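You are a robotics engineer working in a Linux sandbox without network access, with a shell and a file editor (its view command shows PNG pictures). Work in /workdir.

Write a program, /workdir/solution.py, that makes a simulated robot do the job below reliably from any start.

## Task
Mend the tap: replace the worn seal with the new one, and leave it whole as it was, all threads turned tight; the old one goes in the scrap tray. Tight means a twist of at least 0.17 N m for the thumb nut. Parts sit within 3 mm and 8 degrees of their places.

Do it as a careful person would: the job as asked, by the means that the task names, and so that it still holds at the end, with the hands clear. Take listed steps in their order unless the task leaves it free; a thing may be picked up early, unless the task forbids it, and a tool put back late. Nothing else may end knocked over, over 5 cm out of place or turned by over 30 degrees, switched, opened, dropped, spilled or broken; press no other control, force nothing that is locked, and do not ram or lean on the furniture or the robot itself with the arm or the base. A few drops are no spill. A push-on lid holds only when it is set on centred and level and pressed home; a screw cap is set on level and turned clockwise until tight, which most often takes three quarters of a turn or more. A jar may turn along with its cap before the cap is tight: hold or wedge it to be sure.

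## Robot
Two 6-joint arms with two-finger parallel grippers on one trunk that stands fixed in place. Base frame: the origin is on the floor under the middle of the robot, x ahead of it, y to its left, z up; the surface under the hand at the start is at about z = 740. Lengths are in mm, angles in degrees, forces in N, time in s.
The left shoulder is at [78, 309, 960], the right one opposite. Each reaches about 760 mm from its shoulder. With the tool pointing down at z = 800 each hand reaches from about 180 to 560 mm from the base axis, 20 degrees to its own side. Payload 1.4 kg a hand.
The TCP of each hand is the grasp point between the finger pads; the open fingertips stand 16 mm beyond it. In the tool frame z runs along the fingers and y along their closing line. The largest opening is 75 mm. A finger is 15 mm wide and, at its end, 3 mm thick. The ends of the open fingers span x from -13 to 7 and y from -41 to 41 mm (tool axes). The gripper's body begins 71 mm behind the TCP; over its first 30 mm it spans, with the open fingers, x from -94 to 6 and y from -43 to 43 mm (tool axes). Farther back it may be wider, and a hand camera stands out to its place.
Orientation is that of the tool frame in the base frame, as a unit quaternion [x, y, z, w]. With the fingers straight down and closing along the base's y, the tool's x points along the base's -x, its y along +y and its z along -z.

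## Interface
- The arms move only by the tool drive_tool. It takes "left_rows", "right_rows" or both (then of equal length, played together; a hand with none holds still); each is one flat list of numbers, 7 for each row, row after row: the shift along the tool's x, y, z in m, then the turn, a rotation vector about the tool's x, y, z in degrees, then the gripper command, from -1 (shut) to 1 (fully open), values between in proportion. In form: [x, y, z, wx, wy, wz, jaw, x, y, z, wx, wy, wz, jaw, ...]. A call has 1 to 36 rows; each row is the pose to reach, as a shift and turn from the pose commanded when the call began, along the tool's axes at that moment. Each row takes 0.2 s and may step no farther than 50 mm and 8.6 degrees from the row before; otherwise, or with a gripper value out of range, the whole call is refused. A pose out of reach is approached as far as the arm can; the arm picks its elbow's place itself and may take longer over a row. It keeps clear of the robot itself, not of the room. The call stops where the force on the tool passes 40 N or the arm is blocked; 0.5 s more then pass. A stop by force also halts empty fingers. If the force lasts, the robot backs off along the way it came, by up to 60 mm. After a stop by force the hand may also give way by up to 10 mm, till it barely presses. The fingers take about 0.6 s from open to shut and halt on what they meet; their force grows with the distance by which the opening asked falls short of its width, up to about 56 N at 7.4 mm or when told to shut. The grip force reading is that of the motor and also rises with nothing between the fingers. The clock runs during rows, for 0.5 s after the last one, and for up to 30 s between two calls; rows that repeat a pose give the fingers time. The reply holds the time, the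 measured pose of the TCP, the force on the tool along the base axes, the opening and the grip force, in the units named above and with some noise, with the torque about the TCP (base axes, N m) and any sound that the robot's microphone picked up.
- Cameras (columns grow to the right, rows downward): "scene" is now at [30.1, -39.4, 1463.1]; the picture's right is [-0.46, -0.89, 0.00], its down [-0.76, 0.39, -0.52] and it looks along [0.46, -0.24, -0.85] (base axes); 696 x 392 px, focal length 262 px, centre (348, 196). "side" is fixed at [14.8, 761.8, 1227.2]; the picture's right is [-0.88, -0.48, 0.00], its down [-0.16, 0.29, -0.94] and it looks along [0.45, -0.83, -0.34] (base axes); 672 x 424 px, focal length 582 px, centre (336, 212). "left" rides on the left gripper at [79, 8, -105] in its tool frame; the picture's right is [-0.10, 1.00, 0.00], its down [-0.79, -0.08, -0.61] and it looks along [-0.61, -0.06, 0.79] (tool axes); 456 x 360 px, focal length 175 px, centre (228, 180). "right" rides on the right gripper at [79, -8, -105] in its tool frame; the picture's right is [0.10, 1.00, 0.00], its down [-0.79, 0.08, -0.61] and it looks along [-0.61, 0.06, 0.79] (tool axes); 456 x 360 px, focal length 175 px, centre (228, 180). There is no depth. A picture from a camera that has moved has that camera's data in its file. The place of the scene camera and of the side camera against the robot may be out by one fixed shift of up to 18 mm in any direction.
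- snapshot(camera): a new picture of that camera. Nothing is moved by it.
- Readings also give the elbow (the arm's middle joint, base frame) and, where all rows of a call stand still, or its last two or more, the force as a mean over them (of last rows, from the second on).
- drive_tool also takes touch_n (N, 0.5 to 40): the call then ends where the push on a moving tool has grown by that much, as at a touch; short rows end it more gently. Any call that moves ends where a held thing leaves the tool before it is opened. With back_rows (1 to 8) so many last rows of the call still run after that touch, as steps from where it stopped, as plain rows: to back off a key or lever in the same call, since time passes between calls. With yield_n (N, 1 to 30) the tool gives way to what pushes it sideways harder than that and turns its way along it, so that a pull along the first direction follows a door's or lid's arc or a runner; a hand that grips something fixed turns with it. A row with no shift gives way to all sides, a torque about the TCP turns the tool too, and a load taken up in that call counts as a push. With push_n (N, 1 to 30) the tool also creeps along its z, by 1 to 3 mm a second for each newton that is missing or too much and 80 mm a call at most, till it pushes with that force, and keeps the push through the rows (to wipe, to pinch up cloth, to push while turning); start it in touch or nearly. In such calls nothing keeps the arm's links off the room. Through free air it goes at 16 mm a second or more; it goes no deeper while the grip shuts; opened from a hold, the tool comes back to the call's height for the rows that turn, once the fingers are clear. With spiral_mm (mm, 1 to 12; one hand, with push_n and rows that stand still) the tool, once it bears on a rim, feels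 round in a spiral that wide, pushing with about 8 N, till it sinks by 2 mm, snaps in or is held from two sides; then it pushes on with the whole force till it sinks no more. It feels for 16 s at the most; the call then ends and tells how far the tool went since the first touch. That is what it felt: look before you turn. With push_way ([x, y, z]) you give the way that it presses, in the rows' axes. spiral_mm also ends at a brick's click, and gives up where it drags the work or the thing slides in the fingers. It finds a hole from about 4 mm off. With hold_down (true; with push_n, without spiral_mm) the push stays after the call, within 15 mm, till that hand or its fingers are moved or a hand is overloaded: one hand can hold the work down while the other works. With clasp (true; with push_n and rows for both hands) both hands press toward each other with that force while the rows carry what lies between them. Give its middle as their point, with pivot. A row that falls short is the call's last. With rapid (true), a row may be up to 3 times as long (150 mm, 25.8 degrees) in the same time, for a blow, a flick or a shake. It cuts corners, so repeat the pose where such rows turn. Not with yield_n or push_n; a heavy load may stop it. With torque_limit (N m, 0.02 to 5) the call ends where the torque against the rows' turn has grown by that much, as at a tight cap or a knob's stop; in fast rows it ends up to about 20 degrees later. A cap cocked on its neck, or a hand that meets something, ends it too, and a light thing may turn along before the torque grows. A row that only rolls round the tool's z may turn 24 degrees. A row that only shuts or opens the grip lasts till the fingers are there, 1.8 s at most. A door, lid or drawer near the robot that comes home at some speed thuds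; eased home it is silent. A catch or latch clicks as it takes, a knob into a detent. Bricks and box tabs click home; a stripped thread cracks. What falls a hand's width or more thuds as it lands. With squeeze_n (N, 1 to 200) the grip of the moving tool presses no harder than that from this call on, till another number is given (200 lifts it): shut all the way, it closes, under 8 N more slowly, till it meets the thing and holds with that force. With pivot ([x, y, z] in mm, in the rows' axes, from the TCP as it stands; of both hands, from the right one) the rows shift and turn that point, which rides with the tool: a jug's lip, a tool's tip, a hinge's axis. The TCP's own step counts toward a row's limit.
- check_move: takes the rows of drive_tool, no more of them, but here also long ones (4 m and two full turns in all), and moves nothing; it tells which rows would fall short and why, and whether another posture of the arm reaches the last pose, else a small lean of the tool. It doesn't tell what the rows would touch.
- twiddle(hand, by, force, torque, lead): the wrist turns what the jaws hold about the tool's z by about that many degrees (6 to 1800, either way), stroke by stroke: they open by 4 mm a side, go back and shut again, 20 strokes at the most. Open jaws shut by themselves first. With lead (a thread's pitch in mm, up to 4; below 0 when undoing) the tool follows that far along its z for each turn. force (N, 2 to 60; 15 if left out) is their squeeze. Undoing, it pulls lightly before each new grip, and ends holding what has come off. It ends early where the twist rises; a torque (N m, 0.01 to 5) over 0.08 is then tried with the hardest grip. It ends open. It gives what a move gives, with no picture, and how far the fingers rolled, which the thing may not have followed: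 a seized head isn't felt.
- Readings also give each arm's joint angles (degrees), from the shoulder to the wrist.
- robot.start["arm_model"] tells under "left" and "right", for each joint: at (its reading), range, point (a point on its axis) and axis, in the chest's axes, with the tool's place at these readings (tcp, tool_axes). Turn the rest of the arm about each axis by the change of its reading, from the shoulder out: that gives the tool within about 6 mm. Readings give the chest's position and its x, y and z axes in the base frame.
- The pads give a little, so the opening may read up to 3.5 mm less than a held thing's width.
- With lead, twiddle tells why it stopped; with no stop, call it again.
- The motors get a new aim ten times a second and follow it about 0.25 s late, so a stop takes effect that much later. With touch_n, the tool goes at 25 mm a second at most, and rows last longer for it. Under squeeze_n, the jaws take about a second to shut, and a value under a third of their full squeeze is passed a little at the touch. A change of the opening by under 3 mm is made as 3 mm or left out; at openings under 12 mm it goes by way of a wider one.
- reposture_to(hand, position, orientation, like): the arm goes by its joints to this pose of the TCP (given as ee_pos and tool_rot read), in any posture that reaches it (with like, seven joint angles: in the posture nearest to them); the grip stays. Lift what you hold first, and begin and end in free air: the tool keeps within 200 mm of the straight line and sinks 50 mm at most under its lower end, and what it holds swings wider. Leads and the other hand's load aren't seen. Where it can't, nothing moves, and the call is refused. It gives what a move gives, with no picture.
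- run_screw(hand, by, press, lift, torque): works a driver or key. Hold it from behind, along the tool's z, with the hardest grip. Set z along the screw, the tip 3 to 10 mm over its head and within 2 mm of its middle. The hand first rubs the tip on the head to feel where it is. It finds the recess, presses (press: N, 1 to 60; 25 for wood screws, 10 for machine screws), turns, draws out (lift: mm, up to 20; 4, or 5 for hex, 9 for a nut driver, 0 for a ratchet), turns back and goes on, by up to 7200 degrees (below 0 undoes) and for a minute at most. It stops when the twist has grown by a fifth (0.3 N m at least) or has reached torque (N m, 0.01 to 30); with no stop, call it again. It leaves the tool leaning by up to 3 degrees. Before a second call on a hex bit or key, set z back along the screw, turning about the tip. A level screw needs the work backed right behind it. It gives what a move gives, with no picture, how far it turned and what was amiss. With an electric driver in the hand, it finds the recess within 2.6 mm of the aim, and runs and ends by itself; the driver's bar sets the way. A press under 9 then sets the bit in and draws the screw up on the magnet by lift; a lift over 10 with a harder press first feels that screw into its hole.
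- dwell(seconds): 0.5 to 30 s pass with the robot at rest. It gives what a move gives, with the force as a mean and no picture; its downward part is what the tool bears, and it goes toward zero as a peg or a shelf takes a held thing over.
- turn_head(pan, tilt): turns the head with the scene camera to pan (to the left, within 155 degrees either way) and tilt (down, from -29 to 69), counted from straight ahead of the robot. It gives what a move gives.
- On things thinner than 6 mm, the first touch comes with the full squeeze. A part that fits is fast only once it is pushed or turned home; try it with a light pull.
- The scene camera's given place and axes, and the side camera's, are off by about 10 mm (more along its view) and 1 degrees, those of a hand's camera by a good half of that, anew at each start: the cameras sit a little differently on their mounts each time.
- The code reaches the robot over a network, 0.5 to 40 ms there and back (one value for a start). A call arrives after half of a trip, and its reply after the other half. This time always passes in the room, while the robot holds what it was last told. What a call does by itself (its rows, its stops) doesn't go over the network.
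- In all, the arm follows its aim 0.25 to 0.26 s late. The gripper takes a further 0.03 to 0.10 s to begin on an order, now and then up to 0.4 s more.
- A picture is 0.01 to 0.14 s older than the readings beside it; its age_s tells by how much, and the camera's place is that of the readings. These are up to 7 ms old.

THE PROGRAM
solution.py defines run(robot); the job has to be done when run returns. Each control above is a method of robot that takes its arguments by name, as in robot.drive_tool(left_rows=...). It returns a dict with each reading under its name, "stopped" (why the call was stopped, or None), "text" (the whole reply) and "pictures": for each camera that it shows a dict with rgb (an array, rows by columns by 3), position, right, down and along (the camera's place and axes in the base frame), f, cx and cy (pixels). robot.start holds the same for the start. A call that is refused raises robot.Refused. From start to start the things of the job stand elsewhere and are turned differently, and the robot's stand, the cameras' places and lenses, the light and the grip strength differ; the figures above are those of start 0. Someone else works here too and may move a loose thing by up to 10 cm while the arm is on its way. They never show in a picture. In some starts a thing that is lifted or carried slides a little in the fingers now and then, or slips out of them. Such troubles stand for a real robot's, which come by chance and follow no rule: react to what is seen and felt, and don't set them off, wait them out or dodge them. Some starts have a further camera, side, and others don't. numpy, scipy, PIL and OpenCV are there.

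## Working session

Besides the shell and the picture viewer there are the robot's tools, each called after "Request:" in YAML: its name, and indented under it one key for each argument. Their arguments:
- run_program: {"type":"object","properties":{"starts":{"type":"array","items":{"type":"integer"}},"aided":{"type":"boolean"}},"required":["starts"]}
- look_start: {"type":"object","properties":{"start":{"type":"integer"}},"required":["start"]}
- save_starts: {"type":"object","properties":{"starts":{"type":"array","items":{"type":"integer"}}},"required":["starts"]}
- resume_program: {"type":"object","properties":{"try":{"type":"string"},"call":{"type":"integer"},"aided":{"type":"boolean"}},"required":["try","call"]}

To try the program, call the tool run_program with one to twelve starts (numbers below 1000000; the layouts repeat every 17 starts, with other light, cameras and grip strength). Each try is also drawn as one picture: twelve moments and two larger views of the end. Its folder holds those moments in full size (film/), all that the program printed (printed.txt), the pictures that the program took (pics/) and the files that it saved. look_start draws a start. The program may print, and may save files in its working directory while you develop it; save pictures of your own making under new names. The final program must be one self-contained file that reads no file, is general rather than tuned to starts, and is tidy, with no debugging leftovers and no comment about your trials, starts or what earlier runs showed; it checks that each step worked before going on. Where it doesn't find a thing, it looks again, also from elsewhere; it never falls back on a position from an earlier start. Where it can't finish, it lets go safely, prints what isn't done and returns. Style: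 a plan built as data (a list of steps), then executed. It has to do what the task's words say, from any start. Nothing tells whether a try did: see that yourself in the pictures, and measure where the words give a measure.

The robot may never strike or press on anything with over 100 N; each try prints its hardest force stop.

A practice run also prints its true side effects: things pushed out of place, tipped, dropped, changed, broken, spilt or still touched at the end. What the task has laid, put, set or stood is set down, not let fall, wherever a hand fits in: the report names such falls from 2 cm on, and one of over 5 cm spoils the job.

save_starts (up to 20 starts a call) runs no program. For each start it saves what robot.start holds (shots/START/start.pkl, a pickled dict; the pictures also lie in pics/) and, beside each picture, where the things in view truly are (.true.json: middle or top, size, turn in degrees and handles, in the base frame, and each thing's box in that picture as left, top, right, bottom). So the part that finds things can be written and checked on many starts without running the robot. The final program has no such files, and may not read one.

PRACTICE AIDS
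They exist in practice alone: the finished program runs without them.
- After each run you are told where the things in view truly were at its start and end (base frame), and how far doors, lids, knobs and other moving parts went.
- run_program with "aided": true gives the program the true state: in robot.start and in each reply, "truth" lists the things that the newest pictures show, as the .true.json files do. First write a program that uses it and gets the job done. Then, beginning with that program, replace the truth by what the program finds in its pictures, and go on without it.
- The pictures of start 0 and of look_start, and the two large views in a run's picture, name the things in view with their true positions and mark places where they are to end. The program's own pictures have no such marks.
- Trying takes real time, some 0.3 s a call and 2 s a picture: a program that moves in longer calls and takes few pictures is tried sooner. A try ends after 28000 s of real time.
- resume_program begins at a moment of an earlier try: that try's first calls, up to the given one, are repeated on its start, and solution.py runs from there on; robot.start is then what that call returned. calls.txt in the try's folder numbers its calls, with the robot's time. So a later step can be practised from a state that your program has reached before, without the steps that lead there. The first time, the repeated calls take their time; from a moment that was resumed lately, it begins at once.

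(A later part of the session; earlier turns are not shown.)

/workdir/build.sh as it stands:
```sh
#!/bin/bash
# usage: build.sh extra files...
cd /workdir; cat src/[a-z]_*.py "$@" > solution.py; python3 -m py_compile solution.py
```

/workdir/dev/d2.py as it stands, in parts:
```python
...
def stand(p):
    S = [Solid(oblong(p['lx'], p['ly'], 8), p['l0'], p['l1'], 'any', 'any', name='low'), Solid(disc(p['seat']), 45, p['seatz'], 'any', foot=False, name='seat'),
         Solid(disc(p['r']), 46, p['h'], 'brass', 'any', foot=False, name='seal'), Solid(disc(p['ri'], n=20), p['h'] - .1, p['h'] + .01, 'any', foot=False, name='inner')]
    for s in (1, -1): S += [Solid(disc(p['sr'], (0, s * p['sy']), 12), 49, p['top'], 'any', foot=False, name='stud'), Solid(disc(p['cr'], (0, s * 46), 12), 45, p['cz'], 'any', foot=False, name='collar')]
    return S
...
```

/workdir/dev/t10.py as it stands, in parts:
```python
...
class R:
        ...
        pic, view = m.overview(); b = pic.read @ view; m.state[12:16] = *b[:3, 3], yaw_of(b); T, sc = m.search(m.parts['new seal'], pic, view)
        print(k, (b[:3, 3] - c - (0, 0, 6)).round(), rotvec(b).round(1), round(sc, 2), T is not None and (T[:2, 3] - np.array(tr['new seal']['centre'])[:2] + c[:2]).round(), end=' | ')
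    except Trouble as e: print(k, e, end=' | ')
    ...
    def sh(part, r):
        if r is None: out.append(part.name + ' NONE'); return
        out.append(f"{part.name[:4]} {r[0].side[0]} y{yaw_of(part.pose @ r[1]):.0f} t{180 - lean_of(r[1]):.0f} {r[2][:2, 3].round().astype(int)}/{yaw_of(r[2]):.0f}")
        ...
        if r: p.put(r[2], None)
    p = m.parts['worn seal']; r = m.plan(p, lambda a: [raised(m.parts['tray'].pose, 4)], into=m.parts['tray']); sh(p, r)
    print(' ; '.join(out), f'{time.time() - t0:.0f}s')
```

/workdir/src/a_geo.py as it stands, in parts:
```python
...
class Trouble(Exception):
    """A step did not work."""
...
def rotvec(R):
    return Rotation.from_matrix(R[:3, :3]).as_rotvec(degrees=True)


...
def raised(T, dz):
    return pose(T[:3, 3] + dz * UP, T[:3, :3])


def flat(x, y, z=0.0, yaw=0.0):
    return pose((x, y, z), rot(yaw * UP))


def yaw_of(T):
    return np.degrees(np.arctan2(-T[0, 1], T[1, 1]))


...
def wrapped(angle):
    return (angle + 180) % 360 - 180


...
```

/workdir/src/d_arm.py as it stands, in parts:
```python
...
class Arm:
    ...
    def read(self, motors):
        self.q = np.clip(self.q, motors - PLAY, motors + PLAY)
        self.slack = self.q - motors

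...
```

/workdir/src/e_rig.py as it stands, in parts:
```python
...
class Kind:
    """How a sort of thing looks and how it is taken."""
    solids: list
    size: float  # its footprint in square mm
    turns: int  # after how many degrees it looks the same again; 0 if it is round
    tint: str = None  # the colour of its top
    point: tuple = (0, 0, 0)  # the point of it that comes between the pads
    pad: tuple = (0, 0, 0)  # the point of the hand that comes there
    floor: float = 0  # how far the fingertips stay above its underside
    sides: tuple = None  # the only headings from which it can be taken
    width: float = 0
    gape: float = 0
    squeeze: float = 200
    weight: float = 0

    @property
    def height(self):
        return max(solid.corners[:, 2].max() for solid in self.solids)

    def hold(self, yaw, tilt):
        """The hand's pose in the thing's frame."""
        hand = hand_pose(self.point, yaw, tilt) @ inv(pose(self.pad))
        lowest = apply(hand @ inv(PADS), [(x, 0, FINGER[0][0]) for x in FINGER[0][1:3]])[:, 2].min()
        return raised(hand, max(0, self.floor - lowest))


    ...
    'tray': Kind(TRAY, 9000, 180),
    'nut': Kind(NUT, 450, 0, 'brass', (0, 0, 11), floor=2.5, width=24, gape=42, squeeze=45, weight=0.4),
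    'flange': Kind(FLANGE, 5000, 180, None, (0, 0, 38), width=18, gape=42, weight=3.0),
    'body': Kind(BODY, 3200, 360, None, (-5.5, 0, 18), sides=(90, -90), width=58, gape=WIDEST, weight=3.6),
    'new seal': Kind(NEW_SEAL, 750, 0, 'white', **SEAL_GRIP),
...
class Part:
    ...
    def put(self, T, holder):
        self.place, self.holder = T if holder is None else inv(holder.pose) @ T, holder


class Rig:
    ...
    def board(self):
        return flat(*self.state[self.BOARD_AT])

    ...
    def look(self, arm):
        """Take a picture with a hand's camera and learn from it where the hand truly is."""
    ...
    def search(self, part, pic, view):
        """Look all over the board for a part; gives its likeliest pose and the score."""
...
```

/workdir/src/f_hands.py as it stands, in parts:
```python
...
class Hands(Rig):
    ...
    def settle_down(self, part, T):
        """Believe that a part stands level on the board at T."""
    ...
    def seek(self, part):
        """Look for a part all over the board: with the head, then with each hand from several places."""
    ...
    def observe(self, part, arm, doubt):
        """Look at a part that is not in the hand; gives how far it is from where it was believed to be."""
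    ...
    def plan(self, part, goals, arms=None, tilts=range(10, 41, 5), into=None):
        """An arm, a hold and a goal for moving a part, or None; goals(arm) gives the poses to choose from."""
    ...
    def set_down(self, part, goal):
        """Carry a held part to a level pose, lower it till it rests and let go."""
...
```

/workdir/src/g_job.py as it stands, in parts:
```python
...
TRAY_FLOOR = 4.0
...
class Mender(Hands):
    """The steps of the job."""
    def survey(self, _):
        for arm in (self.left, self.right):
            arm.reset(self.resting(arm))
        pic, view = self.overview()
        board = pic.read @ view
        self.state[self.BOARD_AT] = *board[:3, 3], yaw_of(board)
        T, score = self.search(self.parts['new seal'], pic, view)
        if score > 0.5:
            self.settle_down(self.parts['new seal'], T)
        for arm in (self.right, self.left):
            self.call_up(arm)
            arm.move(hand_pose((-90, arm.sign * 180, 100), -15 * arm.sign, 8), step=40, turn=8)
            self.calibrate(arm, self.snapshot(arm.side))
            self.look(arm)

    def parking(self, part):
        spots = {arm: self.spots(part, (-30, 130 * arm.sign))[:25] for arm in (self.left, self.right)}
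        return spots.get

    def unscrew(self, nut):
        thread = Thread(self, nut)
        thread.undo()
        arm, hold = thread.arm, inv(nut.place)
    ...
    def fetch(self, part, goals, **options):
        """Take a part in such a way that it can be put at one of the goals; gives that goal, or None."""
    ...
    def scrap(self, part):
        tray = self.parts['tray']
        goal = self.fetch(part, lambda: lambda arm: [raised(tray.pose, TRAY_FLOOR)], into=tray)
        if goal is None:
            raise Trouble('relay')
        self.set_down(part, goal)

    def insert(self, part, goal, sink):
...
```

View /workdir/start0/pics/000_scene.png

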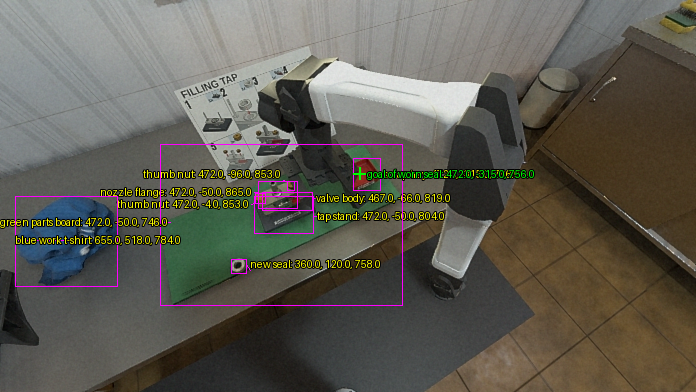

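View /workdir/start0/pics/000_side.png

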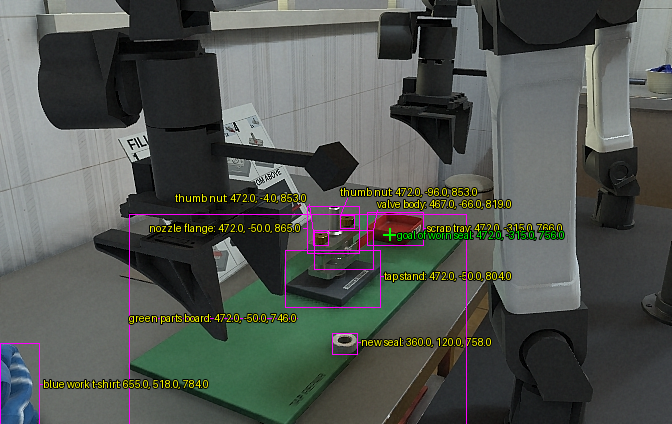

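```bash
cd /workdir/dev && python3 - <<'E'
from load import *
import json
for k in range(17):
    tr = {}
    for f in glob.glob(f'/workdir/shots/{k}/pics/*.true.json'):
        j = json.load(open(f)); j = j['things'] if isinstance(j, dict) and 'things' in j else j
        for t in j: tr[t['name']] = t
    c = np.array(tr['green parts board']['centre'])
    print(k, c[:2], np.array(tr['new seal']['centre'])[:2]-c[:2], [(n, (np.array(t['centre'])-c).round().tolist()) for n,t in tr.items() if n not in ('green parts board','new seal','thumb nut','nozzle flange','valve body','tap stand','scrap tray')])
st = pickle.load(open('/workdir/shots/0/start.pkl','rb'))
class R:
    def __init__(s, start): s.start = start
m = Mender(R(st)); print(m.left.pivots, m.right.pivots, m.left.limits)
E
```

```text
Traceback (most recent call last):
  File "<stdin>", line 9, in <module>
KeyError: 'centre'
```

```bash
cd /workdir/dev && python3 - <<'E'
from load import *
import json
for k in range(17):
    tr = {}
    for f in glob.glob(f'/workdir/shots/{k}/pics/*.true.json'):
        j = json.load(open(f)); j = j['things'] if isinstance(j, dict) and 'things' in j else j
        for t in j: tr[t['name']] = t
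    c = np.array(tr['green parts board']['centre'])
    print(k, c[:2], np.array(tr['new seal']['centre'])[:2]-c[:2], [(n[:14], (np.array(t['centre'])-c).round().tolist()) for n,t in tr.items() if 'centre' in t and n not in ('green parts board','new seal','thumb nut','nozzle flange','valve body','tap stand','scrap tray')], [n for n,t in tr.items() if 'centre' not in t])
st = pickle.load(open('/workdir/shots/0/start.pkl','rb'))
class R:
    def __init__(s, start): s.start = start
m = Mender(R(st)); print(m.left.pivots, m.right.pivots, m.left.limits)
E
```

```text
0 [472. -50.] [-112.  170.] [('blue work t-sh', [183.0, 568.0, 38.0])] ['tap scrap']
1 [472. 100.] [-95. 197.] [] ['tap scrap']
2 [472. -50.] [ 38. 234.] [] ['tap scrap']
3 [472.  50.] [ 71. 210.] [] ['tap scrap']
4 [472. 100.] [ 24. 192.] [('tap leaflet', [268.0, 69.0, 127.0])] ['tap scrap']
5 [472. 100.] [-64. 246.] [] ['tap scrap']
6 [472. -50.] [-65. 250.] [] ['tap scrap']
7 [422.   0.] [ 19. 214.] [] ['tap scrap']
8 [522.  50.] [-104.  182.] [] ['tap scrap']
9 [522. 100.] [ 43. 225.] [] ['tap scrap']
10 [522.  50.] [-73. 223.] [] ['tap scrap']
11 [422.  50.] [  2. 152.] [] ['tap scrap']
12 [422.  50.] [-93. 226.] [] ['tap scrap']
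13 [472. 100.] [-102.  188.] [] ['tap scrap']
14 [472. -50.] [-90. 167.] [] ['tap scrap']
15 [472.  50.] [-10. 199.] [] ['tap scrap']
16 [422. 100.] [ 31. 195.] [] ['tap scrap']
[[  59.88  300.02  919.2 ]
 [  77.88  308.83  960.1 ]
 [ 101.87  320.64 1222.7 ]
 [ 328.03  431.83 1232.8 ]
 [ 362.42  448.75 1158.2 ]
 [ 326.33  431.33 1123.6 ]] [[  60.12 -299.98  919.2 ]
 [  77.72 -290.37  960.1 ]
 [ 121.61 -266.55 1219.3 ]
 [ 342.76 -146.26 1235.1 ]
 [ 377.65 -127.35 1161.2 ]
 [ 342.86 -145.96 1125.8 ]] [[-148.  173.]
 [ -88.  118.]
 [   2.  175.]
 [ -88.   88.]
 [   2.  178.]
 [-118.  118.]]
```

```bash
cd /workdir && python3 - <<'E'
import re
p='src/g_job.py'; s=open(p).read()
s=s.replace("""        T, score = self.search(self.parts['new seal'], pic, view)
        if score > 0.5:
            self.settle_down(self.parts['new seal'], T)
""","""        seal = self.parts['new seal']
        T, score = self.search(seal, pic, view)
        if score > 0.65:
            self.settle_down(seal, T)
""")
s=s.replace("""            self.look(arm)

    def parking(self, part):
        spots = {arm: self.spots(part, (-30, 130 * arm.sign))[:25] for arm in (self.left, self.right)}
        return spots.get
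""","""            self.look(arm)
        if seal.place is None:
            self.seek(seal)

    def parking(self, part):
        x, y = part.kind.parking
        spots = {arm: self.spots(part, (x, y * arm.sign))[:25] for arm in (self.left, self.right)}
        return spots.get
""")
s=s.replace("""        goal = self.fetch(part, lambda: lambda arm: [raised(tray.pose, TRAY_FLOOR)], into=tray)
        if goal is None:
            raise Trouble('relay')
        self.set_down(part, goal)
""","""        for _ in range(2):
            goal = self.fetch(part, lambda: lambda arm: [raised(tray.pose, TRAY_FLOOR)], arms=[self.right], tilts=range(10, 31, 5), into=tray)
            if goal is not None:
                return self.set_down(part, goal)
            goal = self.fetch(part, lambda: lambda arm: self.spots(part, (-80, -self.board[1, 3]))[:25])
            arm = part.holder
            self.set_down(part, goal)
            self.observe(part, arm, 4)
""")
open(p,'w').write(s)
p='src/e_rig.py'; s=open(p).read()
s=s.replace("    weight: float = 0\n","    weight: float = 0\n    parking: tuple = (-80, 130)  # where it is best put aside, on the left half of the board\n")
s=s.replace("squeeze=45, weight=0.4)","squeeze=45, weight=0.4, parking=(-90, 175))")
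s=s.replace("gape=42, weight=3.0)","gape=42, weight=3.0, parking=(75, 140))")
s=s.replace("weight=3.6)","weight=3.6, parking=(0, 145))")
open(p,'w').write(s)
p='dev/t10.py'; s=open(p).read()
s=s.replace("r = m.plan(p, lambda a: [raised(m.parts['tray'].pose, 4)], into=m.parts['tray']); sh(p, r)","""f = lambda: m.plan(p, lambda a: [raised(m.parts['tray'].pose, 4)], arms=[m.right], tilts=range(10, 31, 5), into=m.parts['tray']); r = f()
    if r is None:
        r = m.plan(p, lambda a: m.spots(p, (-80, -m.board[1, 3]))[:25]); sh(p, r); p.put(r[2], None); r = f()
    sh(p, r)
    if r: p.put(r[2], None)
    for n in ('new seal', 'body', 'flange'):
        p = m.parts[n]; turns = (0,) if p.kind.turns == 360 else (0, 180) if p.kind.turns else range(0, 360, 15)
        r = m.plan(p, lambda arm: [m.stand.pose @ p.home @ flat(0, 0, 0, yaw) for yaw in sorted(turns, key=lambda t: abs(wrapped(t)))], into=m.stand); sh(p, r); p.put(p.home, m.stand)
        if r: out[-1] += f' h{yaw_of(r[2] @ r[1]):.0f}'""")
s=s.replace("for k in range(17):","for k in map(int, sys.argv[1:]):").replace("print(k, (b[:3, 3] - c - (0, 0, 6)).round(), rotvec(b).round(1), round(sc, 2), T is not None and (T[:2, 3] - np.array(tr['new seal']['centre'])[:2] + c[:2]).round(), end=' | ')","print(k, c[:2], end=' ')")
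open(p,'w').write(s)
E
cd dev; nproc; for k in 0 1 2 3 7 8 9 11 16; do OMP_NUM_THREADS=1 python3 t10.py $k > /tmp/t10_$k.txt 2>&1 & done; wait; cat /tmp/t10_{0,1,2,3,7,8,9,11,16}.txt
```

```text
2
0 [472. -50.] 20 [-45 195] ; 20 [ -90 -180] ; flan r y31 t20 [  30 -135]/-90 ; body r y90 t35 [ 30 120]/-90 ; worn r y46 t20 [   0 -265]/-48 ; new  l y-31 t20 [0 0]/-0 h-31 ; body r y-0 t35 [0 0]/-0 h90 ; flan r y15 t20 [0 0]/-0 h105 6s
1 [472. 100.] 20 [-90 120] ; 32 [ -90 -180] ; flan l y-26 t20 [ 75 165]/-0 ; body l y-90 t20 [  0 195]/-0 ; worn r y74 t30 [   0 -265]/-56 ; new  l y-1 t20 [0 0]/-0 h-1 ; body l y-90 t20 [0 0]/-0 h-90 ; flan l y-4 t20 [0 0]/-0 h-4 4s
2 [472. -50.] 20 [-90 180] ; 20 [ -90 -180] ; flan r y31 t20 [  30 -135]/-90 ; body r y90 t35 [ 30 120]/-90 ; worn r y46 t20 [   0 -265]/-48 ; new  l y-14 t20 [0 0]/-15 h-29 ; body r y-0 t35 [0 0]/-0 h90 ; flan r y15 t20 [0 0]/-0 h105 5s
3 [472.  50.] 20 [-90 180] ; 20 [ -90 -180] ; flan l y-31 t20 [ 30 135]/90 ; body l y-90 t20 [-15 255]/-0 ; worn r y55 t20 [   0 -265]/-44 ; new  l y-5 t20 [0 0]/-0 h-5 ; body l y-90 t20 [0 0]/-0 h-90 ; flan l y-15 t20 [0 0]/-0 h-105 4s
7 [422.   0.] 20 [-90 180] ; 20 [ -90 -180] ; flan r y40 t20 [  30 -150]/-90 ; body l y-90 t20 [ 15 150]/90 ; worn r y55 t20 [   0 -265]/-49 ; new  l y-13 t25 [0 0]/-0 h-13 ; body l y-0 t20 [0 0]/-0 h-90 ; flan r y21 t20 [0 0]/-0 h111 4s
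8 [522.  50.] 20 [-45 135] ; 30 [ -90 -180] ; flan l y-28 t20 [ 60 165]/-0 ; body l y-90 t25 [-15 255]/-0 ; worn l y-58 t20 [ -90 -105]/15 ; worn r y33 t20 [   0 -265]/-8 ; new  l y-11 t20 [0 0]/-0 h-11 ; body l y-90 t25 [0 0]/-0 h-90 ; flan l y-9 t20 [0 0]/-0 h-9 5s
9 [522. 100.] 20 [-90 180] ; 44 [ -90 -180] ; flan l y-23 t20 [ 15 135]/90 ; body l y-90 t20 [-15 270]/-0 ; worn l y-53 t20 [ -90 -105]/14 ; worn r y38 t20 [   0 -265]/-8 ; new  l y3 t20 [0 0]/-0 h3 ; body l y-90 t20 [0 0]/-0 h-90 ; flan l y7 t20 [0 0]/-0 h-83 5s
11 [422.  50.] 20 [-90 180] ; 20 [ -90 -180] ; flan l y-35 t20 [ 75 165]/-0 ; body l y-90 t20 [  0 270]/-0 ; worn r y59 t20 [   0 -265]/-46 ; new  l y-15 t20 [0 0]/-0 h-15 ; body l y-90 t20 [0 0]/-0 h-90 ; flan l y-11 t20 [0 0]/-0 h-11 4s
16 [422. 100.] 20 [-90 180] ; 20 [ -90 -180] ; flan l y-29 t20 [ 45 120]/90 ; body l y-90 t20 [-15 255]/-0 ; worn r y48 t20 [   0 -265]/-27 ; new  l y-1 t20 [0 0]/-0 h-1 ; body l y-90 t20 [0 0]/-0 h-90 ; flan l y-11 t20 [0 0]/-0 h-101 4s
```

```bash
cd /workdir && git -C /workdir status >/dev/null 2>&1 || echo nogit; grep -n "parking" src/*.py | head; ./build.sh dev/hooks.py && wc -l solution.py
```

```text
nogit
src/e_rig.py:18:    parking: tuple = (-80, 130)  # where it is best put aside, on the left half of the board
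src/e_rig.py:35:    'nut': Kind(NUT, 450, 0, 'brass', (0, 0, 11), floor=2.5, width=24, gape=42, squeeze=45, weight=0.4, parking=(-90, 175)),
src/e_rig.py:36:    'flange': Kind(FLANGE, 5000, 180, None, (0, 0, 38), width=18, gape=42, weight=3.0, parking=(75, 140)),
src/e_rig.py:37:    'body': Kind(BODY, 3200, 360, None, (-5.5, 0, 18), sides=(90, -90), width=58, gape=WIDEST, weight=3.6, parking=(0, 145)),
src/g_job.py:108:    def parking(self, part):
src/g_job.py:109:        x, y = part.kind.parking
src/g_job.py:118:        for spot, swing in itertools.product(self.parking(nut)(arm), (0, 25, -25)):
src/g_job.py:136:        goal = self.fetch(part, lambda: self.parking(part))
1386 solution.py
```

Request:
run_program:
  starts: [1,0,9]
  aided: true

```text
start 1: the program ran to its end; ended at 461 s after 190 calls; force stops 0; side effects: tap stand is still touched; picture: runs/016_start1/film.png
truly, at the start (base frame, mm): new seal middle [377.0, 297.0, 758.0], turned 131.0 degrees; valve body middle [466.0, 84.0, 819.0], turned -90.0 degrees; nozzle flange middle [472.0, 100.0, 865.0], turned -90.0 degrees; thumb nut middle [472.0, 146.0, 853.0], turned -90.0 degrees; thumb nut middle [472.0, 54.0, 853.0], turned -90.0 degrees; tap scrap top [472.0, -165.0, 756.0], turned -90.0 degrees; tap stand middle [472.0, 100.0, 804.0], turned -90.0 degrees; green parts board middle [472.0, 100.0, 746.0], turned -90.0 degrees; scrap tray middle [472.0, -165.0, 766.0], turned -90.0 degrees
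truly, at the end (base frame, mm): new seal middle [377.0, 297.0, 758.0], turned 131.0 degrees; valve body middle [467.0, 320.0, 769.0], turned -90.0 degrees; nozzle flange middle [547.0, 250.0, 781.0], turned -90.0 degrees; thumb nut middle [412.0, 233.0, 760.0], turned -27.0 degrees; thumb nut middle [384.0, -77.0, 760.0], turned -59.0 degrees; worn seal middle [472.0, 100.0, 804.0], turned -90.0 degrees; tap scrap top [472.0, -165.0, 756.0], turned -90.0 degrees; tap stand middle [472.0, 100.0, 804.0], turned -90.0 degrees; green parts board middle [472.0, 100.0, 746.0], turned -90.0 degrees; scrap tray middle [472.0, -165.0, 766.0], turned -90.0 degrees; tap leaflet middle [747.0, 107.0, 873.0], turned -93.0 degrees
.....................................................................................................................................................................................................................................................................................................................................................................................................................................................................................................................................................................................................................................................................................................................................................................................................................................................................................................................................................................................................................................................................................................................................................................................................................................................................................................................................................................................................................................................................................................................................................................................................................................................................................................................................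..............................................................................................................................................................................................................................................................................................................................................................................................................................................................................................................................................................................................................................................................................................................................................................................................................................................................

start 0: the program ran to its end; ended at 475 s after 134 calls; force stops 0; side effects: tap stand is still touched; picture: runs/016_start0/film.png
truly, at the start (base frame, mm): new seal middle [360.0, 120.0, 758.0], turned 81.0 degrees; valve body middle [467.0, -66.0, 819.0], turned -90.0 degrees; nozzle flange middle [472.0, -50.0, 865.0], turned -90.0 degrees; thumb nut middle [472.0, -4.0, 853.0], turned -90.0 degrees; thumb nut middle [472.0, -96.0, 853.0], turned -90.0 degrees; tap scrap top [472.0, -315.0, 756.0], turned -90.0 degrees; tap stand middle [472.0, -50.0, 804.0], turned -90.0 degrees; green parts board middle [472.0, -50.0, 746.0], turned -90.0 degrees; scrap tray middle [472.0, -315.0, 766.0], turned -90.0 degrees; blue work t-shirt middle [655.0, 518.0, 784.0], its own corners (two of the hem, then the upper outer ends) [[749.0, 527.0, 745.0], [644.0, 499.0, 742.0], [735.0, 647.0, 752.0], [724.0, 458.0, 741.0]], the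 middle of its top edge [544.0, 550.0, 745.0], 12% lying open
truly, at the end (base frame, mm): new seal middle [360.0, 120.0, 758.0], turned 81.0 degrees; valve body middle [467.0, -66.0, 819.0], turned -91.0 degrees; nozzle flange middle [473.0, -49.0, 865.0], turned -90.0 degrees; thumb nut middle [426.0, 130.0, 760.0], turned -129.0 degrees; thumb nut middle [458.0, -242.0, 760.0], turned -112.0 degrees; tap scrap top [472.0, -320.0, 756.0], turned -89.0 degrees; tap stand middle [472.0, -50.0, 804.0], turned -90.0 degrees; green parts board middle [472.0, -50.0, 746.0], turned -90.0 degrees; scrap tray middle [472.0, -320.0, 766.0], turned -89.0 degrees; tap leaflet middle [773.0, -120.0, 873.0], turned -85.0 degrees; blue work t-shirt middle [655.0, 518.0, 784.0], its own corners (two of the hem, then the upper outer ends) [[749.0, 527.0, 745.0], [644.0, 499.0, 742.0], [735.0, 647.0, 752.0], [724.0, 458.0, 741.0]], the middle of its top edge [544.0, 550.0, 745.0], 12% lying open
......................................................................................................................................................................................................................................................................................................................................................................................................................................................................................................................................................................................................................................................................................................................................................................................................................................................................................................................................................................................................................................................................................................................................................................................................................................................................................................................................................................................................................................................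.............................................................................................................................................................................................................................................................................................................................................................................................................................................................................................................................................................................................................................................................................................................................................................................................................................................................................................................................................................................................................................................................................................................................................

start 9: the program ran to its end; ended at 330 s after 105 calls; force stops 0; side effects: tap stand is still touched; picture: runs/016_start9/film.png
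truly, at the start (base frame, mm): new seal middle [565.0, 325.0, 758.0], turned 72.0 degrees; valve body middle [516.0, 84.0, 819.0], turned -90.0 degrees; nozzle flange middle [522.0, 100.0, 865.0], turned -90.0 degrees; thumb nut middle [522.0, 146.0, 853.0], turned -90.0 degrees; thumb nut middle [522.0, 54.0, 853.0], turned -90.0 degrees; tap scrap top [522.0, -165.0, 756.0], turned -90.0 degrees; tap stand middle [522.0, 100.0, 804.0], turned -90.0 degrees; green parts board middle [522.0, 100.0, 746.0], turned -90.0 degrees; scrap tray middle [522.0, -165.0, 766.0], turned -90.0 degrees
truly, at the end (base frame, mm): new seal middle [565.0, 325.0, 758.0], turned 73.0 degrees; valve body middle [516.0, 84.0, 819.0], turned -89.0 degrees; nozzle flange middle [521.0, 100.0, 865.0], turned -89.0 degrees; thumb nut middle [608.0, 564.0, 753.0], turned 47.0 degrees; thumb nut middle [522.0, 54.0, 853.0], turned -89.0 degrees; tap scrap top [522.0, -165.0, 756.0], turned -90.0 degrees; tap stand middle [521.0, 100.0, 804.0], turned -89.0 degrees; green parts board middle [522.0, 100.0, 746.0], turned -90.0 degrees; tap leaflet middle [799.0, 94.0, 873.0], turned -88.0 degrees; scrap tray middle [522.0, -165.0, 766.0], turned -90.0 degrees
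................................................................................................................................................................................................................................................................................................................................................................................................................................................................................................................................................................................................................................................................................................................................................................................................................................................................................................................................................................................................................................................................................................................................................................................................................................................................................................................................................................................................................................................................................................................................................................................................................................................................................................................................................................................................................................................................................................................................................................................................................................................................................................................................................................................................................................................................................................................................................................................................................................................................................................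...................................................................................................
```

```bash
cd /workdir && cut -c1-190 runs/016_start1/printed.txt | grep -v "stroke\|^\.\.\.\." | head -330 | cut -c1-175
```

```text
[0 0s] ===== 0 survey None real 0
[4 4s] overview [487.91  89.96 755.7 ] [-0.44  0.15  0.88]
[4 4s] SEARCH new seal [-98.4 198.4  -0. ] 0.79 true-est [ 3.4 -1.4  0. ] yaw 221 tilt 0
[5 7s]    move r [ -90. -180.  100.] miss [-3.3  2.1 -2.  -0.3  0.7  0.2] F [-8.4 -5.1 -1.4] load 0.0
[6 7s] mount [ 6.7   1.93 -3.1  -0.05 -0.12 -0.01] 0.89
[7 7s] look#2 r jump [ 13.6 -13.2   5.6] [(1.0, 99), (0.95, 225)] stand [-0.   0.7  0.1]
[8 11s]    move r [-196. -472.  216.] miss [-2.1 -1.1  0.9 -0.4 -0.1 -0.1] F [-0.7  2.2 -4.2] load 0.0
[9 13s]    move l [-90. 180. 100.] miss [-1.1 -0.2 -2.4  0.1  0.4  0.1] F [-6.9  1.4 -1. ] load 0.0
[10 13s] mount [ 1.84 -2.43 -8.45 -0.02 -0.07 -0.02] 0.92
[11 13s] look#4 l jump [ 1.2 -3.1  1.7] [(0.96, 115), (0.82, 225)] stand [-0.2  0.1  0. ]
[11 13s] ===== 1 unscrew left nut real 15
[12 17s]    move l [ -0.  46. 132.] miss [-2.   0.4  0.2 -0.2 -0.1 -0.2] F [-10.2   2.9  -1.4] load 0.0
[13 17s] look#5 l jump [5.1 3.1 0.9] [(0.96, 89), (0.82, 266)] stand [-0.6 -0.2 -0.1]
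[13 17s]    left nut [-0.7 45.8 93. ] [ 0.  -0.  -0.1] moved [-0.1 -0.  -0. ] score 0.71 true-est [0.7 0.2 0. ] yaw 0 tilt 0
[14 18s]    settle True 1 from [3.5 3.7 7.1] to [ 0.7  0.2  0.6  0.  -0.2  0. ]
[15 20s]    move l [ -1.  46. 104.] miss [ 0.9 -0.4  0.1 -0.   0.1  0.1] F [-2.3  1.5  1.7] load 0.0
[16 20s] look#6 l jump [ 0.8 -1.   0.3] [(0.94, 87), (0.85, 254)] stand [-0.7 -0.3 -0.1]
[16 20s]    left nut [-0.8 45.7 93.3] [ 0.  -0.  -0.1] moved [-0.1 -0.   0.3] score 0.69 true-est [ 0.8  0.3 -0.3] yaw 0 tilt 0
[17 21s]    settle True 1 from [ 1.8 -1.4  0.1] to [-0.8  0.  -0.1  0.5  0.5 -1.2]
[20 28s] look#7 l jump [ 1.  -1.2  0.1] [(1.0, 86), (0.87, 257)] stand [-0.7 -0.2 -0.1]
[20 28s]    left nut [-0.7 45.7 93.8] [ 0.  -0.  -0.1] moved [-0.1 -0.   0.3] score 0.85 true-est [ 0.7  0.3 -0.8] yaw 90 tilt 0
[22 30s]    settle True 2 from [ 1.5 -0.4  0.9] to [ 0.   0.1  0.4  0.1  0.5 -0.1]
[30 65s] look#8 l jump [ 1.2 -0.2  0.4] [(0.97, 89), (0.81, 254)] stand [-0.7 -0.2 -0.1]
[30 65s]    left nut [-0.7 45.8 95.4] [ 0.  -0.  -0.1] moved [-0.  -0.   0.1] score 0.82 true-est [ 0.7  0.2 -0.4] yaw 269 tilt 0
[32 68s]    settle True 2 from [3.7 0.1 1.7] to [-1.   1.   0.6 -0.2  0.6 -0.8]
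[40 103s] look#9 l jump [ 1.  -0.6 -0.2] [(1.0, 89), (0.87, 256)] stand [-0.7 -0.2 -0.1]
[40 103s]    left nut [-0.7 45.8 96.9] [ 0.  -0.  -0.1] moved [-0.1 -0.  -0. ] score 0.77 true-est [ 0.7  0.2 -0.9] yaw 89 tilt 0
[41 104s]    settle True 1 from [ 5.3 -1.8  1.5] to [ 1.5 -0.2  0.6 -0.1 -0.1 -0.6]
[49 139s] look#10 l jump [ 1.3 -0.1  0.4] [(0.99, 89), (0.88, 254)] stand [-0.7 -0.1 -0.1]
[49 139s]    left nut [-0.7 45.9 98.3] [ 0.  -0.  -0.1] moved [-0.  -0.  -0.1] score 0.88 true-est [ 0.7  0.1 -0.3] yaw -90 tilt 0
[50 140s]    settle True 1 from [ 3.7 -0.1  1.1] to [ 1.   0.1  0.6 -0.2  0.1 -0.7]
[57 173s]    move l [ -1.  46. 135.] miss [-1.7  1.1 -5.1  0.2  1.2 -0. ] F [ 1.2  0.2 -3.2] load 0.0
[58 173s] look#11 l jump [-2.2 -5.3 -1. ] [(0.98, 53), (0.86, 242)] stand [-0.7 -0.  -0.1]
[58 173s]    left nut [ -4.9  41.4 116.7] [-0.6  1.2 -0.3] moved [-0.1 -0.2 -0.4] score 0.94 true-est [-0.3 -0.5 -0.7] yaw 89 tilt 2
[59 175s]    move l [ -5.  42. 132.] miss [ 0.6  0.1  0.6  0.   0.1 -0. ] F [-2.6  1.8 -4.4] load 0.4
[60 178s]    move l [-60. 135.  32.] miss [-2.7  1.6 -3.4 -0.1  0.6 -0.1] F [ 0.2 -0.3  2.4] load 0.4
[61 178s] look#12 l jump [-0.1  1.9 -0.5] [(0.97, 66), (0.86, 246)] stand [-0.7 -0.2 -0.1]
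[61 178s]    left nut [-62.8 138.5  16.2] [  0.1  -0.8 -25.7] moved [0.1 0.  0.2] score 1.0 true-est [-0.1 -1.5  0.8] yaw 63 tilt 1
[62 180s]    move l [-60. 135.  17.] miss [ 1.2 -1.6  1.  -0.3 -0.2 -0.1] F [-6.9  1.7  1.1] load 0.4
[63 182s]    move l [-60. 135.   9.] miss [ 0.6 -1.1  1.2  0.  -0.  -0.1] F [-0.1  0.9  5.5] load 0.0
[64 183s]    grip 42 42.2 0.1 shift [-0.  0. -0.]
[65 185s]    move l [-59. 134.  33.] miss [ 1.4 -0.3  0.3  0.   0.1  0. ] F [ 0.8 -0.4 -4.6] load 0.0
[66 185s] look#13 l jump [ 0.4 -0.9  0.2] [(0.98, 66), (0.89, 242)] stand [-0.6 -0.4 -0.1]
[66 185s]    left nut [-60.6 133.5   0. ] [ -0.   -0.  -25.9] moved [-1.2 -0.4  0. ] score 0.94 true-est [ 0.6 -0.5 -0. ] yaw 63 tilt 0
[66 185s] ===== 2 unscrew right nut real 572
[67 186s]    move l [-57. 133.  43.] miss [ 0.6 -0.1  1.2 -0.  -0.2 -0. ] F [-1.1  0.6 -3.5] load 0.0
[68 189s]    move l [-178.  279.  220.] miss [ 0.2 -1.2  0.9  0.2 -0.4  0.1] F [ 0.3 -0.5 -3. ] load 0.0
[69 194s]    move r [ -1. -46. 133.] miss [ 1.  -0.6 -5.9 -0.1  0.3  0.2] F [10.1 10.9  1.6] load 0.0
[70 194s] look#14 r jump [-1.8  2.7 -1.8] [(0.98, 41), (0.9, 174)] stand [-0.6 -0.5 -0. ]
[70 194s]    right nut [ -0.7 -46.6  93.1] [ 0. -0. -0.] moved [-0.  -0.1  0.1] score 0.81 true-est [ 0.7  0.6 -0.1] yaw 0 tilt 0
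[71 196s]    settle True 1 from [-0.9  2.2 -1.8] to [-0.5  1.3 -1.9 -0.1  0.1  0.1]
[72 198s]    move r [ -1. -47. 105.] miss [-0.5  0.8 -0.3 -0.1 -0.   0. ] F [ 8.6 11.5  2. ] load 0.0
[73 198s] look#15 r jump [0.4 0.  0.1] [(0.97, 36), (0.83, 208)] stand [-0.6 -0.4 -0. ]
[73 198s]    right nut [ -0.6 -46.6  93.2] [ 0.  0. -0.] moved [-0.  -0.2  0.1] score 0.94 true-est [ 0.6  0.6 -0.2] yaw 0 tilt 0
[73 198s]    settle True 0 from [-0.2  0.8 -0.3] to [-0.2  0.8 -0.3 -0.2 -0.1  0. ]
[76 204s] look#16 r jump [ 0.1 -0.1  0. ] [(1.0, 37), (0.86, 181)] stand [-0.6 -0.4  0. ]
[76 204s]    right nut [ -0.6 -46.6  93.4] [ 0. -0.  0.] moved [-0.  -0.2 -0. ] score 0.96 true-est [ 0.6  0.6 -0.4] yaw 87 tilt 0
[81 210s]    settle True 5 from [ 2.4 -0.9  6.5] to [0.4 0.4 1.3 0.5 0.2 0.3]
[89 245s] look#17 r jump [ 0.  -0.3  0.1] [(0.97, 37), (0.77, 206)] stand [-0.6 -0.4  0. ]
[89 245s]    right nut [ -0.6 -46.5  94.9] [0. 0. 0.] moved [-0.  -0.1 -0. ] score 0.9 true-est [0.6 0.5 0.1] yaw 262 tilt 0
[89 245s]    settle True 0 from [-0.4 -1.3  0.3] to [-0.4 -1.3  0.3 -0.1  0.1 -0.1]
[97 280s] look#18 r jump [-0.1 -0.1  0.3] [(1.0, 37), (0.84, 196)] stand [-0.6 -0.4  0. ]
[97 280s]    right nut [ -0.6 -46.5  96.4] [0. 0. 0.] moved [-0.  -0.1  0.1] score 0.85 true-est [ 0.6  0.5 -0.4] yaw 82 tilt 0
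[98 282s]    settle True 1 from [ 0.7 -1.5  0.6] to [-0.1  0.1  0.2  0.6  0.2 -0. ]
[106 317s] look#19 r jump [-0.2 -0.4  0.2] [(1.0, 37), (0.86, 191)] stand [-0.6 -0.3  0. ]
[106 317s]    right nut [ -0.6 -46.4  97.9] [0. 0. 0.] moved [-0.  -0.1  0. ] score 0.83 true-est [0.6 0.4 0.1] yaw 258 tilt 0
[107 318s]    settle True 1 from [ 1.  -1.7  0.4] to [0.4 0.1 1.  0.6 0.2 0. ]
[114 351s]    move r [ -1. -46. 135.] miss [-0.3 -2.5 -6.8 -0.6  0.6 -0.3] F [-0.7 -0.9 -2.8] load 0.0
[115 351s] look#20 r jump [ 2.3 -5.5  0.1] [(0.95, 91), (0.96, 267)] stand [-0.6 -0.4  0. ]
[115 351s]    right nut [  1.3 -54.5 116.5] [-0.9  0.4 -0.4] moved [-0.1  0.1 -0.1] score 0.91 true-est [ 1.7  0.4 -0.5] yaw 72 tilt 1
[116 355s]    move r [ -90. -180.   32.] miss [ 0.3 -1.9 -3.  -0.5  0.3 -0.3] F [0.3 0.4 2.2] load 0.4
[117 355s] look#21 r jump [1.1 2.1 0.7] [(0.95, 101), (0.88, 201)] stand [-0.6 -0.3  0.1]
[117 355s]    right nut [ -88.4 -179.6   17.7] [  0.2   0.2 -41.7] moved [ 0.3  0.1 -0.1] score 0.88 true-est [0.4 1.7 0.3] yaw 31 tilt 1
[118 357s]    move r [ -90. -180.   17.] miss [ 1.   0.8  1.7  0.2 -0.2 -0.1] F [ 1.7 -0.6  2.5] load 0.4
[119 359s]    move r [ -90. -180.   10.] miss [ 0.7  0.4  2.2  0.1 -0.2 -0.2] F [ 1.6 -1.4  4.5] load 0.0
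[120 360s]    grip 42 41.7 0.2 shift [-0. -0. -0.]
[121 362s]    move r [ -89. -180.   34.] miss [ 0.4  0.3 -1.6  0.1 -0.2 -0. ] F [-0.5  0.1 -5.2] load 0.0
[122 362s] look#22 r jump [ 1.1 -0.1  0.1] [(0.98, 103), (0.92, 179)] stand [-0.6 -0.3  0.1]
[122 362s]    right nut [ -89.4 -180.3   -0.1] [  0.   -0.  -41.9] moved [-0.2 -0.8 -0.1] score 0.98 true-est [1.4 3.3 0.1] yaw 31 tilt 0
[122 362s] ===== 3 park flange real 1182
[122 362s] PLAN flange ('left', 'yaw', -26, 'tilt', 20, 'goal', array([ 75., 150.,   0.]), 0, 'hand yaw', -26)
[123 363s]    move r [ -88. -180.   42.] miss [-0.3 -0.2 -0.2 -0.   0.   0. ] F [-1.5 -1.3 -4.3] load 0.0
[124 367s]    move r [-186. -482.  219.] miss [-1.3 -0.6 -2.1  0.1  0.7 -0.1] F [-3.3  2.8 -4.1] load 0.0
[125 371s]    move l [ -1.  -0. 170.] miss [-0.4  0.4 -3.  -0.1  0.1 -0.1] F [-9.8  5.3 -2.6] load 0.0
[126 371s] look#23 l jump [-1.7 -0.1  1.4] [(0.99, 91), (0.91, 238)] stand [-0.4 -0.5  0.1]
[126 371s]    flange [-0.4  0.3 84.6] [ 0.  -0.1  0.1] moved [0.1 0.8 0.6] score 0.82 true-est [ 1.4  0.7 -0.6] yaw 0 tilt 0
[127 372s]    move l [ -0.   0. 157.] miss [ 2.7  0.2 -0.1 -0.1 -0.2  0. ] F [ 1.4 -2.   2.8] load 0.0
[128 372s] look#24 l jump [0.5 0.4 0.1] [(0.99, 81), (0.86, 228)] stand [-0.4 -0.6  0.1]
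[128 372s]    flange [-0.5  0.3 85. ] [ 0.1 -0.1  0. ] moved [-0.2  0.1  0.3] score 0.82 true-est [ 1.5  0.7 -1. ] yaw 0 tilt 0
[129 374s]    settle True 1 from [ 3.3  0.5 -0.4] to [ 1.1 -0.1 -1.1  0.1  0.1  0. ]
[130 376s]    move l [ -1.   0. 127.] miss [ 0.4 -0.3  2.  -0.  -0.2 -0. ] F [-1.2  1.4  2.3] load 0.0
[131 376s] look#25 l jump [ 0.4  0.2 -0.5] [(0.98, 61), (0.87, 246)] stand [-0.3 -0.6  0.1]
[131 376s]    flange [-0.6  0.4 85. ] [ 0.  -0.1 -0.1] moved [-0.1  0.1  0. ] score 0.81 true-est [ 1.6  0.6 -1. ] yaw 0 tilt 0
[132 377s]    settle True 1 from [0.2 0.1 1.5] to [-0.4  0.4 -0.9  0.4  0.6  0.2]
[133 378s]    settle True 1 from [0.3 0.1 3. ] to [-0.3  0.3 -0.1  0.3  0.5  0.2]
[134 380s]    grip 0 17.6 52.9 shift [-0.  -0.   0.1]
[135 380s] look#26 l jump [ 0.1 -0.7 -0.3] [(0.98, 63), (0.87, 252)] stand [-0.3 -0.6  0.1]
[135 380s]    flange [-0.3  0.2 84.9] [-0.2 -0.9 -0.2] moved [ 0.2  0.5 -0.1] score 0.9 true-est [1.8 0.7 0.1] yaw 0 tilt 0
[136 382s]    move l [ -1.  -0. 152.] miss [-0.4 -0.4 -1.3 -0.   0.4 -0.1] F [-0.7  1.2 -8.9] load 3.0
[137 384s]    move l [ -1.  -0. 156.] miss [ 0.4 -0.3 -0.7  0.   0.1 -0. ] F [ 1.8 -0.2 -7. ] load 3.0
[138 384s] look#27 l jump [ 0.3 -0.1 -0.4] [(0.99, 67), (0.93, 214)] stand [-0.3 -0.7  0.1]
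[138 384s]    flange [  0.6  -0.2 116.4] [-0.  -0.7 -0.1] moved [ 0.3 -0.1 -0.5] score 0.91 true-est [ 1.8  0.2 -0.4] yaw 0 tilt 0
[139 387s]    move l [ 75. 150.  58.] miss [ 2.2  2.1  5.3 -0.  -0.3  0.2] F [-0.6  0.2 -1. ] load 3.0
[140 387s] look#28 l jump [ 2.3 -0.8  2.8] [(1.0, 55), (0.66, 161)] stand [-0.2 -0.6  0.1]
[140 387s]    flange [ 79.9 151.1  28.1] [-0.1 -0.4  0.6] moved [-0.1 -0.   0.1] score 0.92 true-est [ 1.4  2.8 -1.1] yaw 1 tilt 0
[141 389s]    move l [ 75. 150.  43.] miss [ 0.8 -1.3  3.1 -0.1 -0.4 -0. ] F [ 1.7  0.3 -1.2] load 3.0
[142 391s]    move l [ 75. 150.  36.] miss [-1.5 -1.1  3.   0.   0.4 -0.1] F [1.3 0.8 5.9] load 0.0
[143 393s]    grip 42 41.6 0.1 shift [-0.3  0.  -0. ]
[144 395s]    move l [ 73. 149.  76.] miss [-1.4  0.1 -4.3  0.1  0.8 -0. ] F [-1.5 -0.6 -3.5] load 0.0
[145 395s] look#29 l jump [ 1.4 -2.4 -0.2] [(0.99, 70), (0.66, 221)] stand [-0.2 -0.6  0.1]
[145 395s]    flange [ 74.6 146.7   0.6] [-0.  -0.1 -0.3] moved [ 1.6 -2.3  0.6] score 0.86 true-est [ 0.4  3.3 -0.6] yaw 0 tilt 0
[145 395s] ===== 4 park body real 1231
[145 395s] PLAN body ('left', 'yaw', -90, 'tilt', 20, 'goal', array([  0., 240.,   0.]), 0, 'hand yaw', -90)
[146 397s]    move l [ 73. 146. 122.] miss [ 0.1 -0.  -2.2  0.   0.  -0. ] F [ 1.5  0.7 -4.3] load 0.0
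[147 401s]    move l [ -6.  -1. 112.] miss [ 0.1 -1.4  2.3 -0.2 -0.6 -0.4] F [0.6 0.4 2.5] load 0.0
[148 401s] look#30 l jump [ 4.4 -0.6  0.9] [(0.84, 73), (0.67, 269)] stand [-0.3 -0.7  0.1]
[148 401s]    body [-0.9 -0.8 50.2] [-0.   0.  -0.1] moved [-0.6 -0.1  0.2] score 0.45 true-est [ 1.4  0.8 -0.2] yaw 0 tilt 0
[149 402s]    move l [-6. -1. 98.] miss [ 1.5 -0.   2.1 -0.1 -0.4 -0.1] F [2.2 1.1 2.9] load 0.0
[150 402s] look#31 l jump [ 0.6 -1.9 -0.3] [(0.82, 72), (0.7, 278)] stand [-0.3 -0.7  0.1]
[150 402s]    body [-0.7 -0.8 50.1] [-0.   0.  -0.1] moved [-0.4 -0.1  0.1] score 0.43 true-est [ 1.3  0.8 -0.1] yaw 0 tilt 0
[151 404s]    settle True 1 from [ 2.2 -1.9  1.8] to [ 0.8 -1.   0.7  0.1 -0.1 -0.1]
[152 406s]    move l [-6. -1. 72.] miss [ 0.8 -0.9  2.4 -0.  -0.3 -0.1] F [0.6 0.6 3. ] load 0.0
[153 406s] look#32 l jump [ 1.2  0.2 -0. ] [(0.85, 68), (0.62, 305)] stand [-0.4 -0.7  0.1]
[153 406s]    body [-0.8 -0.8 50.1] [-0. -0. -0.] moved [-0.4 -0.1  0.1] score 0.4 true-est [ 1.3  0.7 -0.1] yaw 0 tilt 0
[154 407s]    settle True 1 from [ 0.9 -0.3  2.5] to [-0.8  0.3  0.4  0.5  0.4 -0.1]
[157 410s]    settle False 3 from [ 0.4 -0.2  4.3] to [ 1.2 -0.6  1.2  0.1 -0.5 -0. ]
[158 412s]    grip 0 57.7 53.1 shift [-1.7  0.4 -0.2]
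[159 412s] look#33 l jump [ 0.9 -0.7 -0.1] [(0.86, 63), (0.62, 303)] stand [-0.4 -0.7  0.1]
[159 412s]    body [ 0.3 -3.6 50.1] [-1.4  0.1  0.1] moved [ 0.3 -2.2  0.1] score 0.47 true-est [ 0.1  3.2 -0.5] yaw 0 tilt 0
[159 412s]    body [ 0.1 -7.3 50.2] [-1.  -0.1  0.2] moved [ 0.1 -6.   0.2] score 0.83 true-est [ 0.4  7.1 -0.5] yaw 0 tilt 0
[160 417s]    move l [ -6.  -2. 133.] miss [-0.2  0.1 -0.3  0.1  0.1 -0.1] F [-1.2  0.2 -7.8] load 3.6
[161 418s]    move l [ -6.  -2. 137.] miss [-0.1  0.  -0.1  0.1  0.1 -0.1] F [-0.9  1.  -7.5] load 3.6
[162 418s] look#34 l jump [ 1.1 -0.5  0. ] [(0.97, 64), (0.7, 315)] stand [-0.4 -0.6  0.1]
[162 418s]    body [  1.2  -6.7 118.2] [-0.4 -0.4  0.1] moved [0.2 1.1 0.3] score 0.84 true-est [ 1.4  5.6 -0.3] yaw 0 tilt 0
[163 422s]    move l [ -6. 245.  38.] miss [ 1.1  2.7  2.2  0.  -0.3  0.2] F [-0.7  0.7 -1. ] load 3.6
[164 422s] look#35 l jump [2.4 5.2 3. ] [(0.95, 56), (0.91, 274)] stand [-0.4 -0.7  0.1]
[164 422s]    body [  3.8 248.5  25.7] [-0.  -0.9  0.5] moved [-0.   0.5  0.4] score 0.88 true-est [ 0.8 -1.4 -1.7] yaw 1 tilt 1
[165 425s]    move l [ -6. 244.  23.] miss [ 0.  -1.   0.  -0.1 -0.1 -0.1] F [-3.2 -0.1 -0.5] load 3.6
[166 426s]    move l [ -6. 244.  15.] miss [-0.5 -0.7  3.1  0.1  0.1 -0.2] F [-1.4  0.8  5.2] load 0.0
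[167 428s]    grip 75.0 74.7 0.1 shift [-0.7 -0.1  0. ]
[168 430s]    move l [ -7. 243.  53.] miss [ 0.4  0.  -0.2 -0.   0.1 -0. ] F [ 0.4  0.6 -2.8] load 0.0
[169 430s] look#36 l jump [1.5 0.3 0.1] [(0.99, 78), (0.95, 340)] stand [-0.4 -0.7  0.1]
[169 430s]    body [ -0.1 239.1   0.7] [-0.1  0.  -0.4] moved [ 1.2 -0.1  0.7] score 0.83 true-est [ 0.7 -3.2 -0.7] yaw 0 tilt 0
[169 430s] ===== 5 scrap worn seal real 1290
[169 430s] PLAN worn seal ('right', 'yaw', 74, 'tilt', 30, 'goal', array([   0., -265.,    4.]), -56, 'hand yaw', 18)
[170 435s]    move l [-178.  277.  219.] miss [-1.  -0.9  1.5  0.2 -0.5  0. ] F [ 0.8 -1.8 -2.7] load 0.0
[171 441s]    move r [-1. -3. 86.] miss [ 0.2  4.4 11.4  1.  -0.7  0.3] F [ 0.2 -0.4  2.2] load 0.0
[172 441s] look#37 r jump [-0.3  0.4 -0.6] [(0.97, 79), (0.92, 396)] stand [-0.4 -0.7  0.1]
[172 441s]    worn seal [-0.4 -0.9 45.7] [-0.   0.   0.1] moved [ 0.  -0.2 -0.3] score 0.87 true-est [0.4 0.9 0.3] yaw 0 tilt 0
[173 442s]    move r [-1. -3. 71.] miss [ 1.9  1.  10.7  0.8 -0.9  0.1] F [1.  1.5 3.2] load 0.0
[174 442s] look#38 r jump [1.2 0.7 0.1] [(1.0, 77), (0.94, 402)] stand [-0.4 -0.7  0.1]
[174 442s]    worn seal [-0.3 -0.9 45.7] [-0.   0.   0.1] moved [ 0.1  0.  -0.1] score 0.94 true-est [0.3 0.9 0.3] yaw 0 tilt 0
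[180 450s]    settle False 6 from [ 3.   1.7 10.9] to [ 0.7  0.2  5.9  0.4 -0.3  0.1]
[181 451s]    move r [-1. -3. 63.] miss [ 2.9  1.8 11.   0.7 -0.8  0.1] F [1.4 0.5 3.6] load 0.0
[182 451s] look#39 r jump [1.1 0.6 0.2] [(1.0, 75), (0.89, 372)] stand [-0.4 -0.7  0.1]
[182 451s]    worn seal [-0.2 -0.9 45.6] [-0.   0.   0.1] moved [ 0.1 -0.  -0. ] score 0.79 true-est [0.2 0.9 0.4] yaw 0 tilt 0
[188 458s]    settle False 6 from [ 3.1  1.7 11.3] to [ 0.5  0.4  5.   0.  -0.   0.7]
[189 459s]    settle True 1 from [1.3 1.1 9. ] to [-1.  -0.6 -0.5  0.2  0.1  0.3]
[190 461s]    grip 0 42.4 16.0 shift [-0.   0.3 -0.4]
 call last):
  File "solution.py", line 1381, in run
    rig.attempt(action, name) if hasattr(rig, 'attempt') else getattr(rig, action)(rig.parts.get(name))
                                                              ~~~~~~~~~~~~~~~~~~~~^^^^^^^^^^^^^^^^^^^^^
  File "solution.py", line 1236, in scrap
    goal = self.fetch(part, lambda: lambda arm: [raised(tray.pose, TRAY_FLOOR)], arms=[self.right], tilts=range(10, 31, 5), into=tray)
  File "solution.py", line 1221, in fetch
    if self.take(part, *plan[:2]):
       ~~~~~~~~~^^^^^^^^^^^^^^^^^
  File "solution.py", line 1048, in take
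    raise Trouble(f'the fingers missed the {part.name}')
<run_path>.Trouble: the fingers missed the worn seal

[190 461s] END real 1325
```

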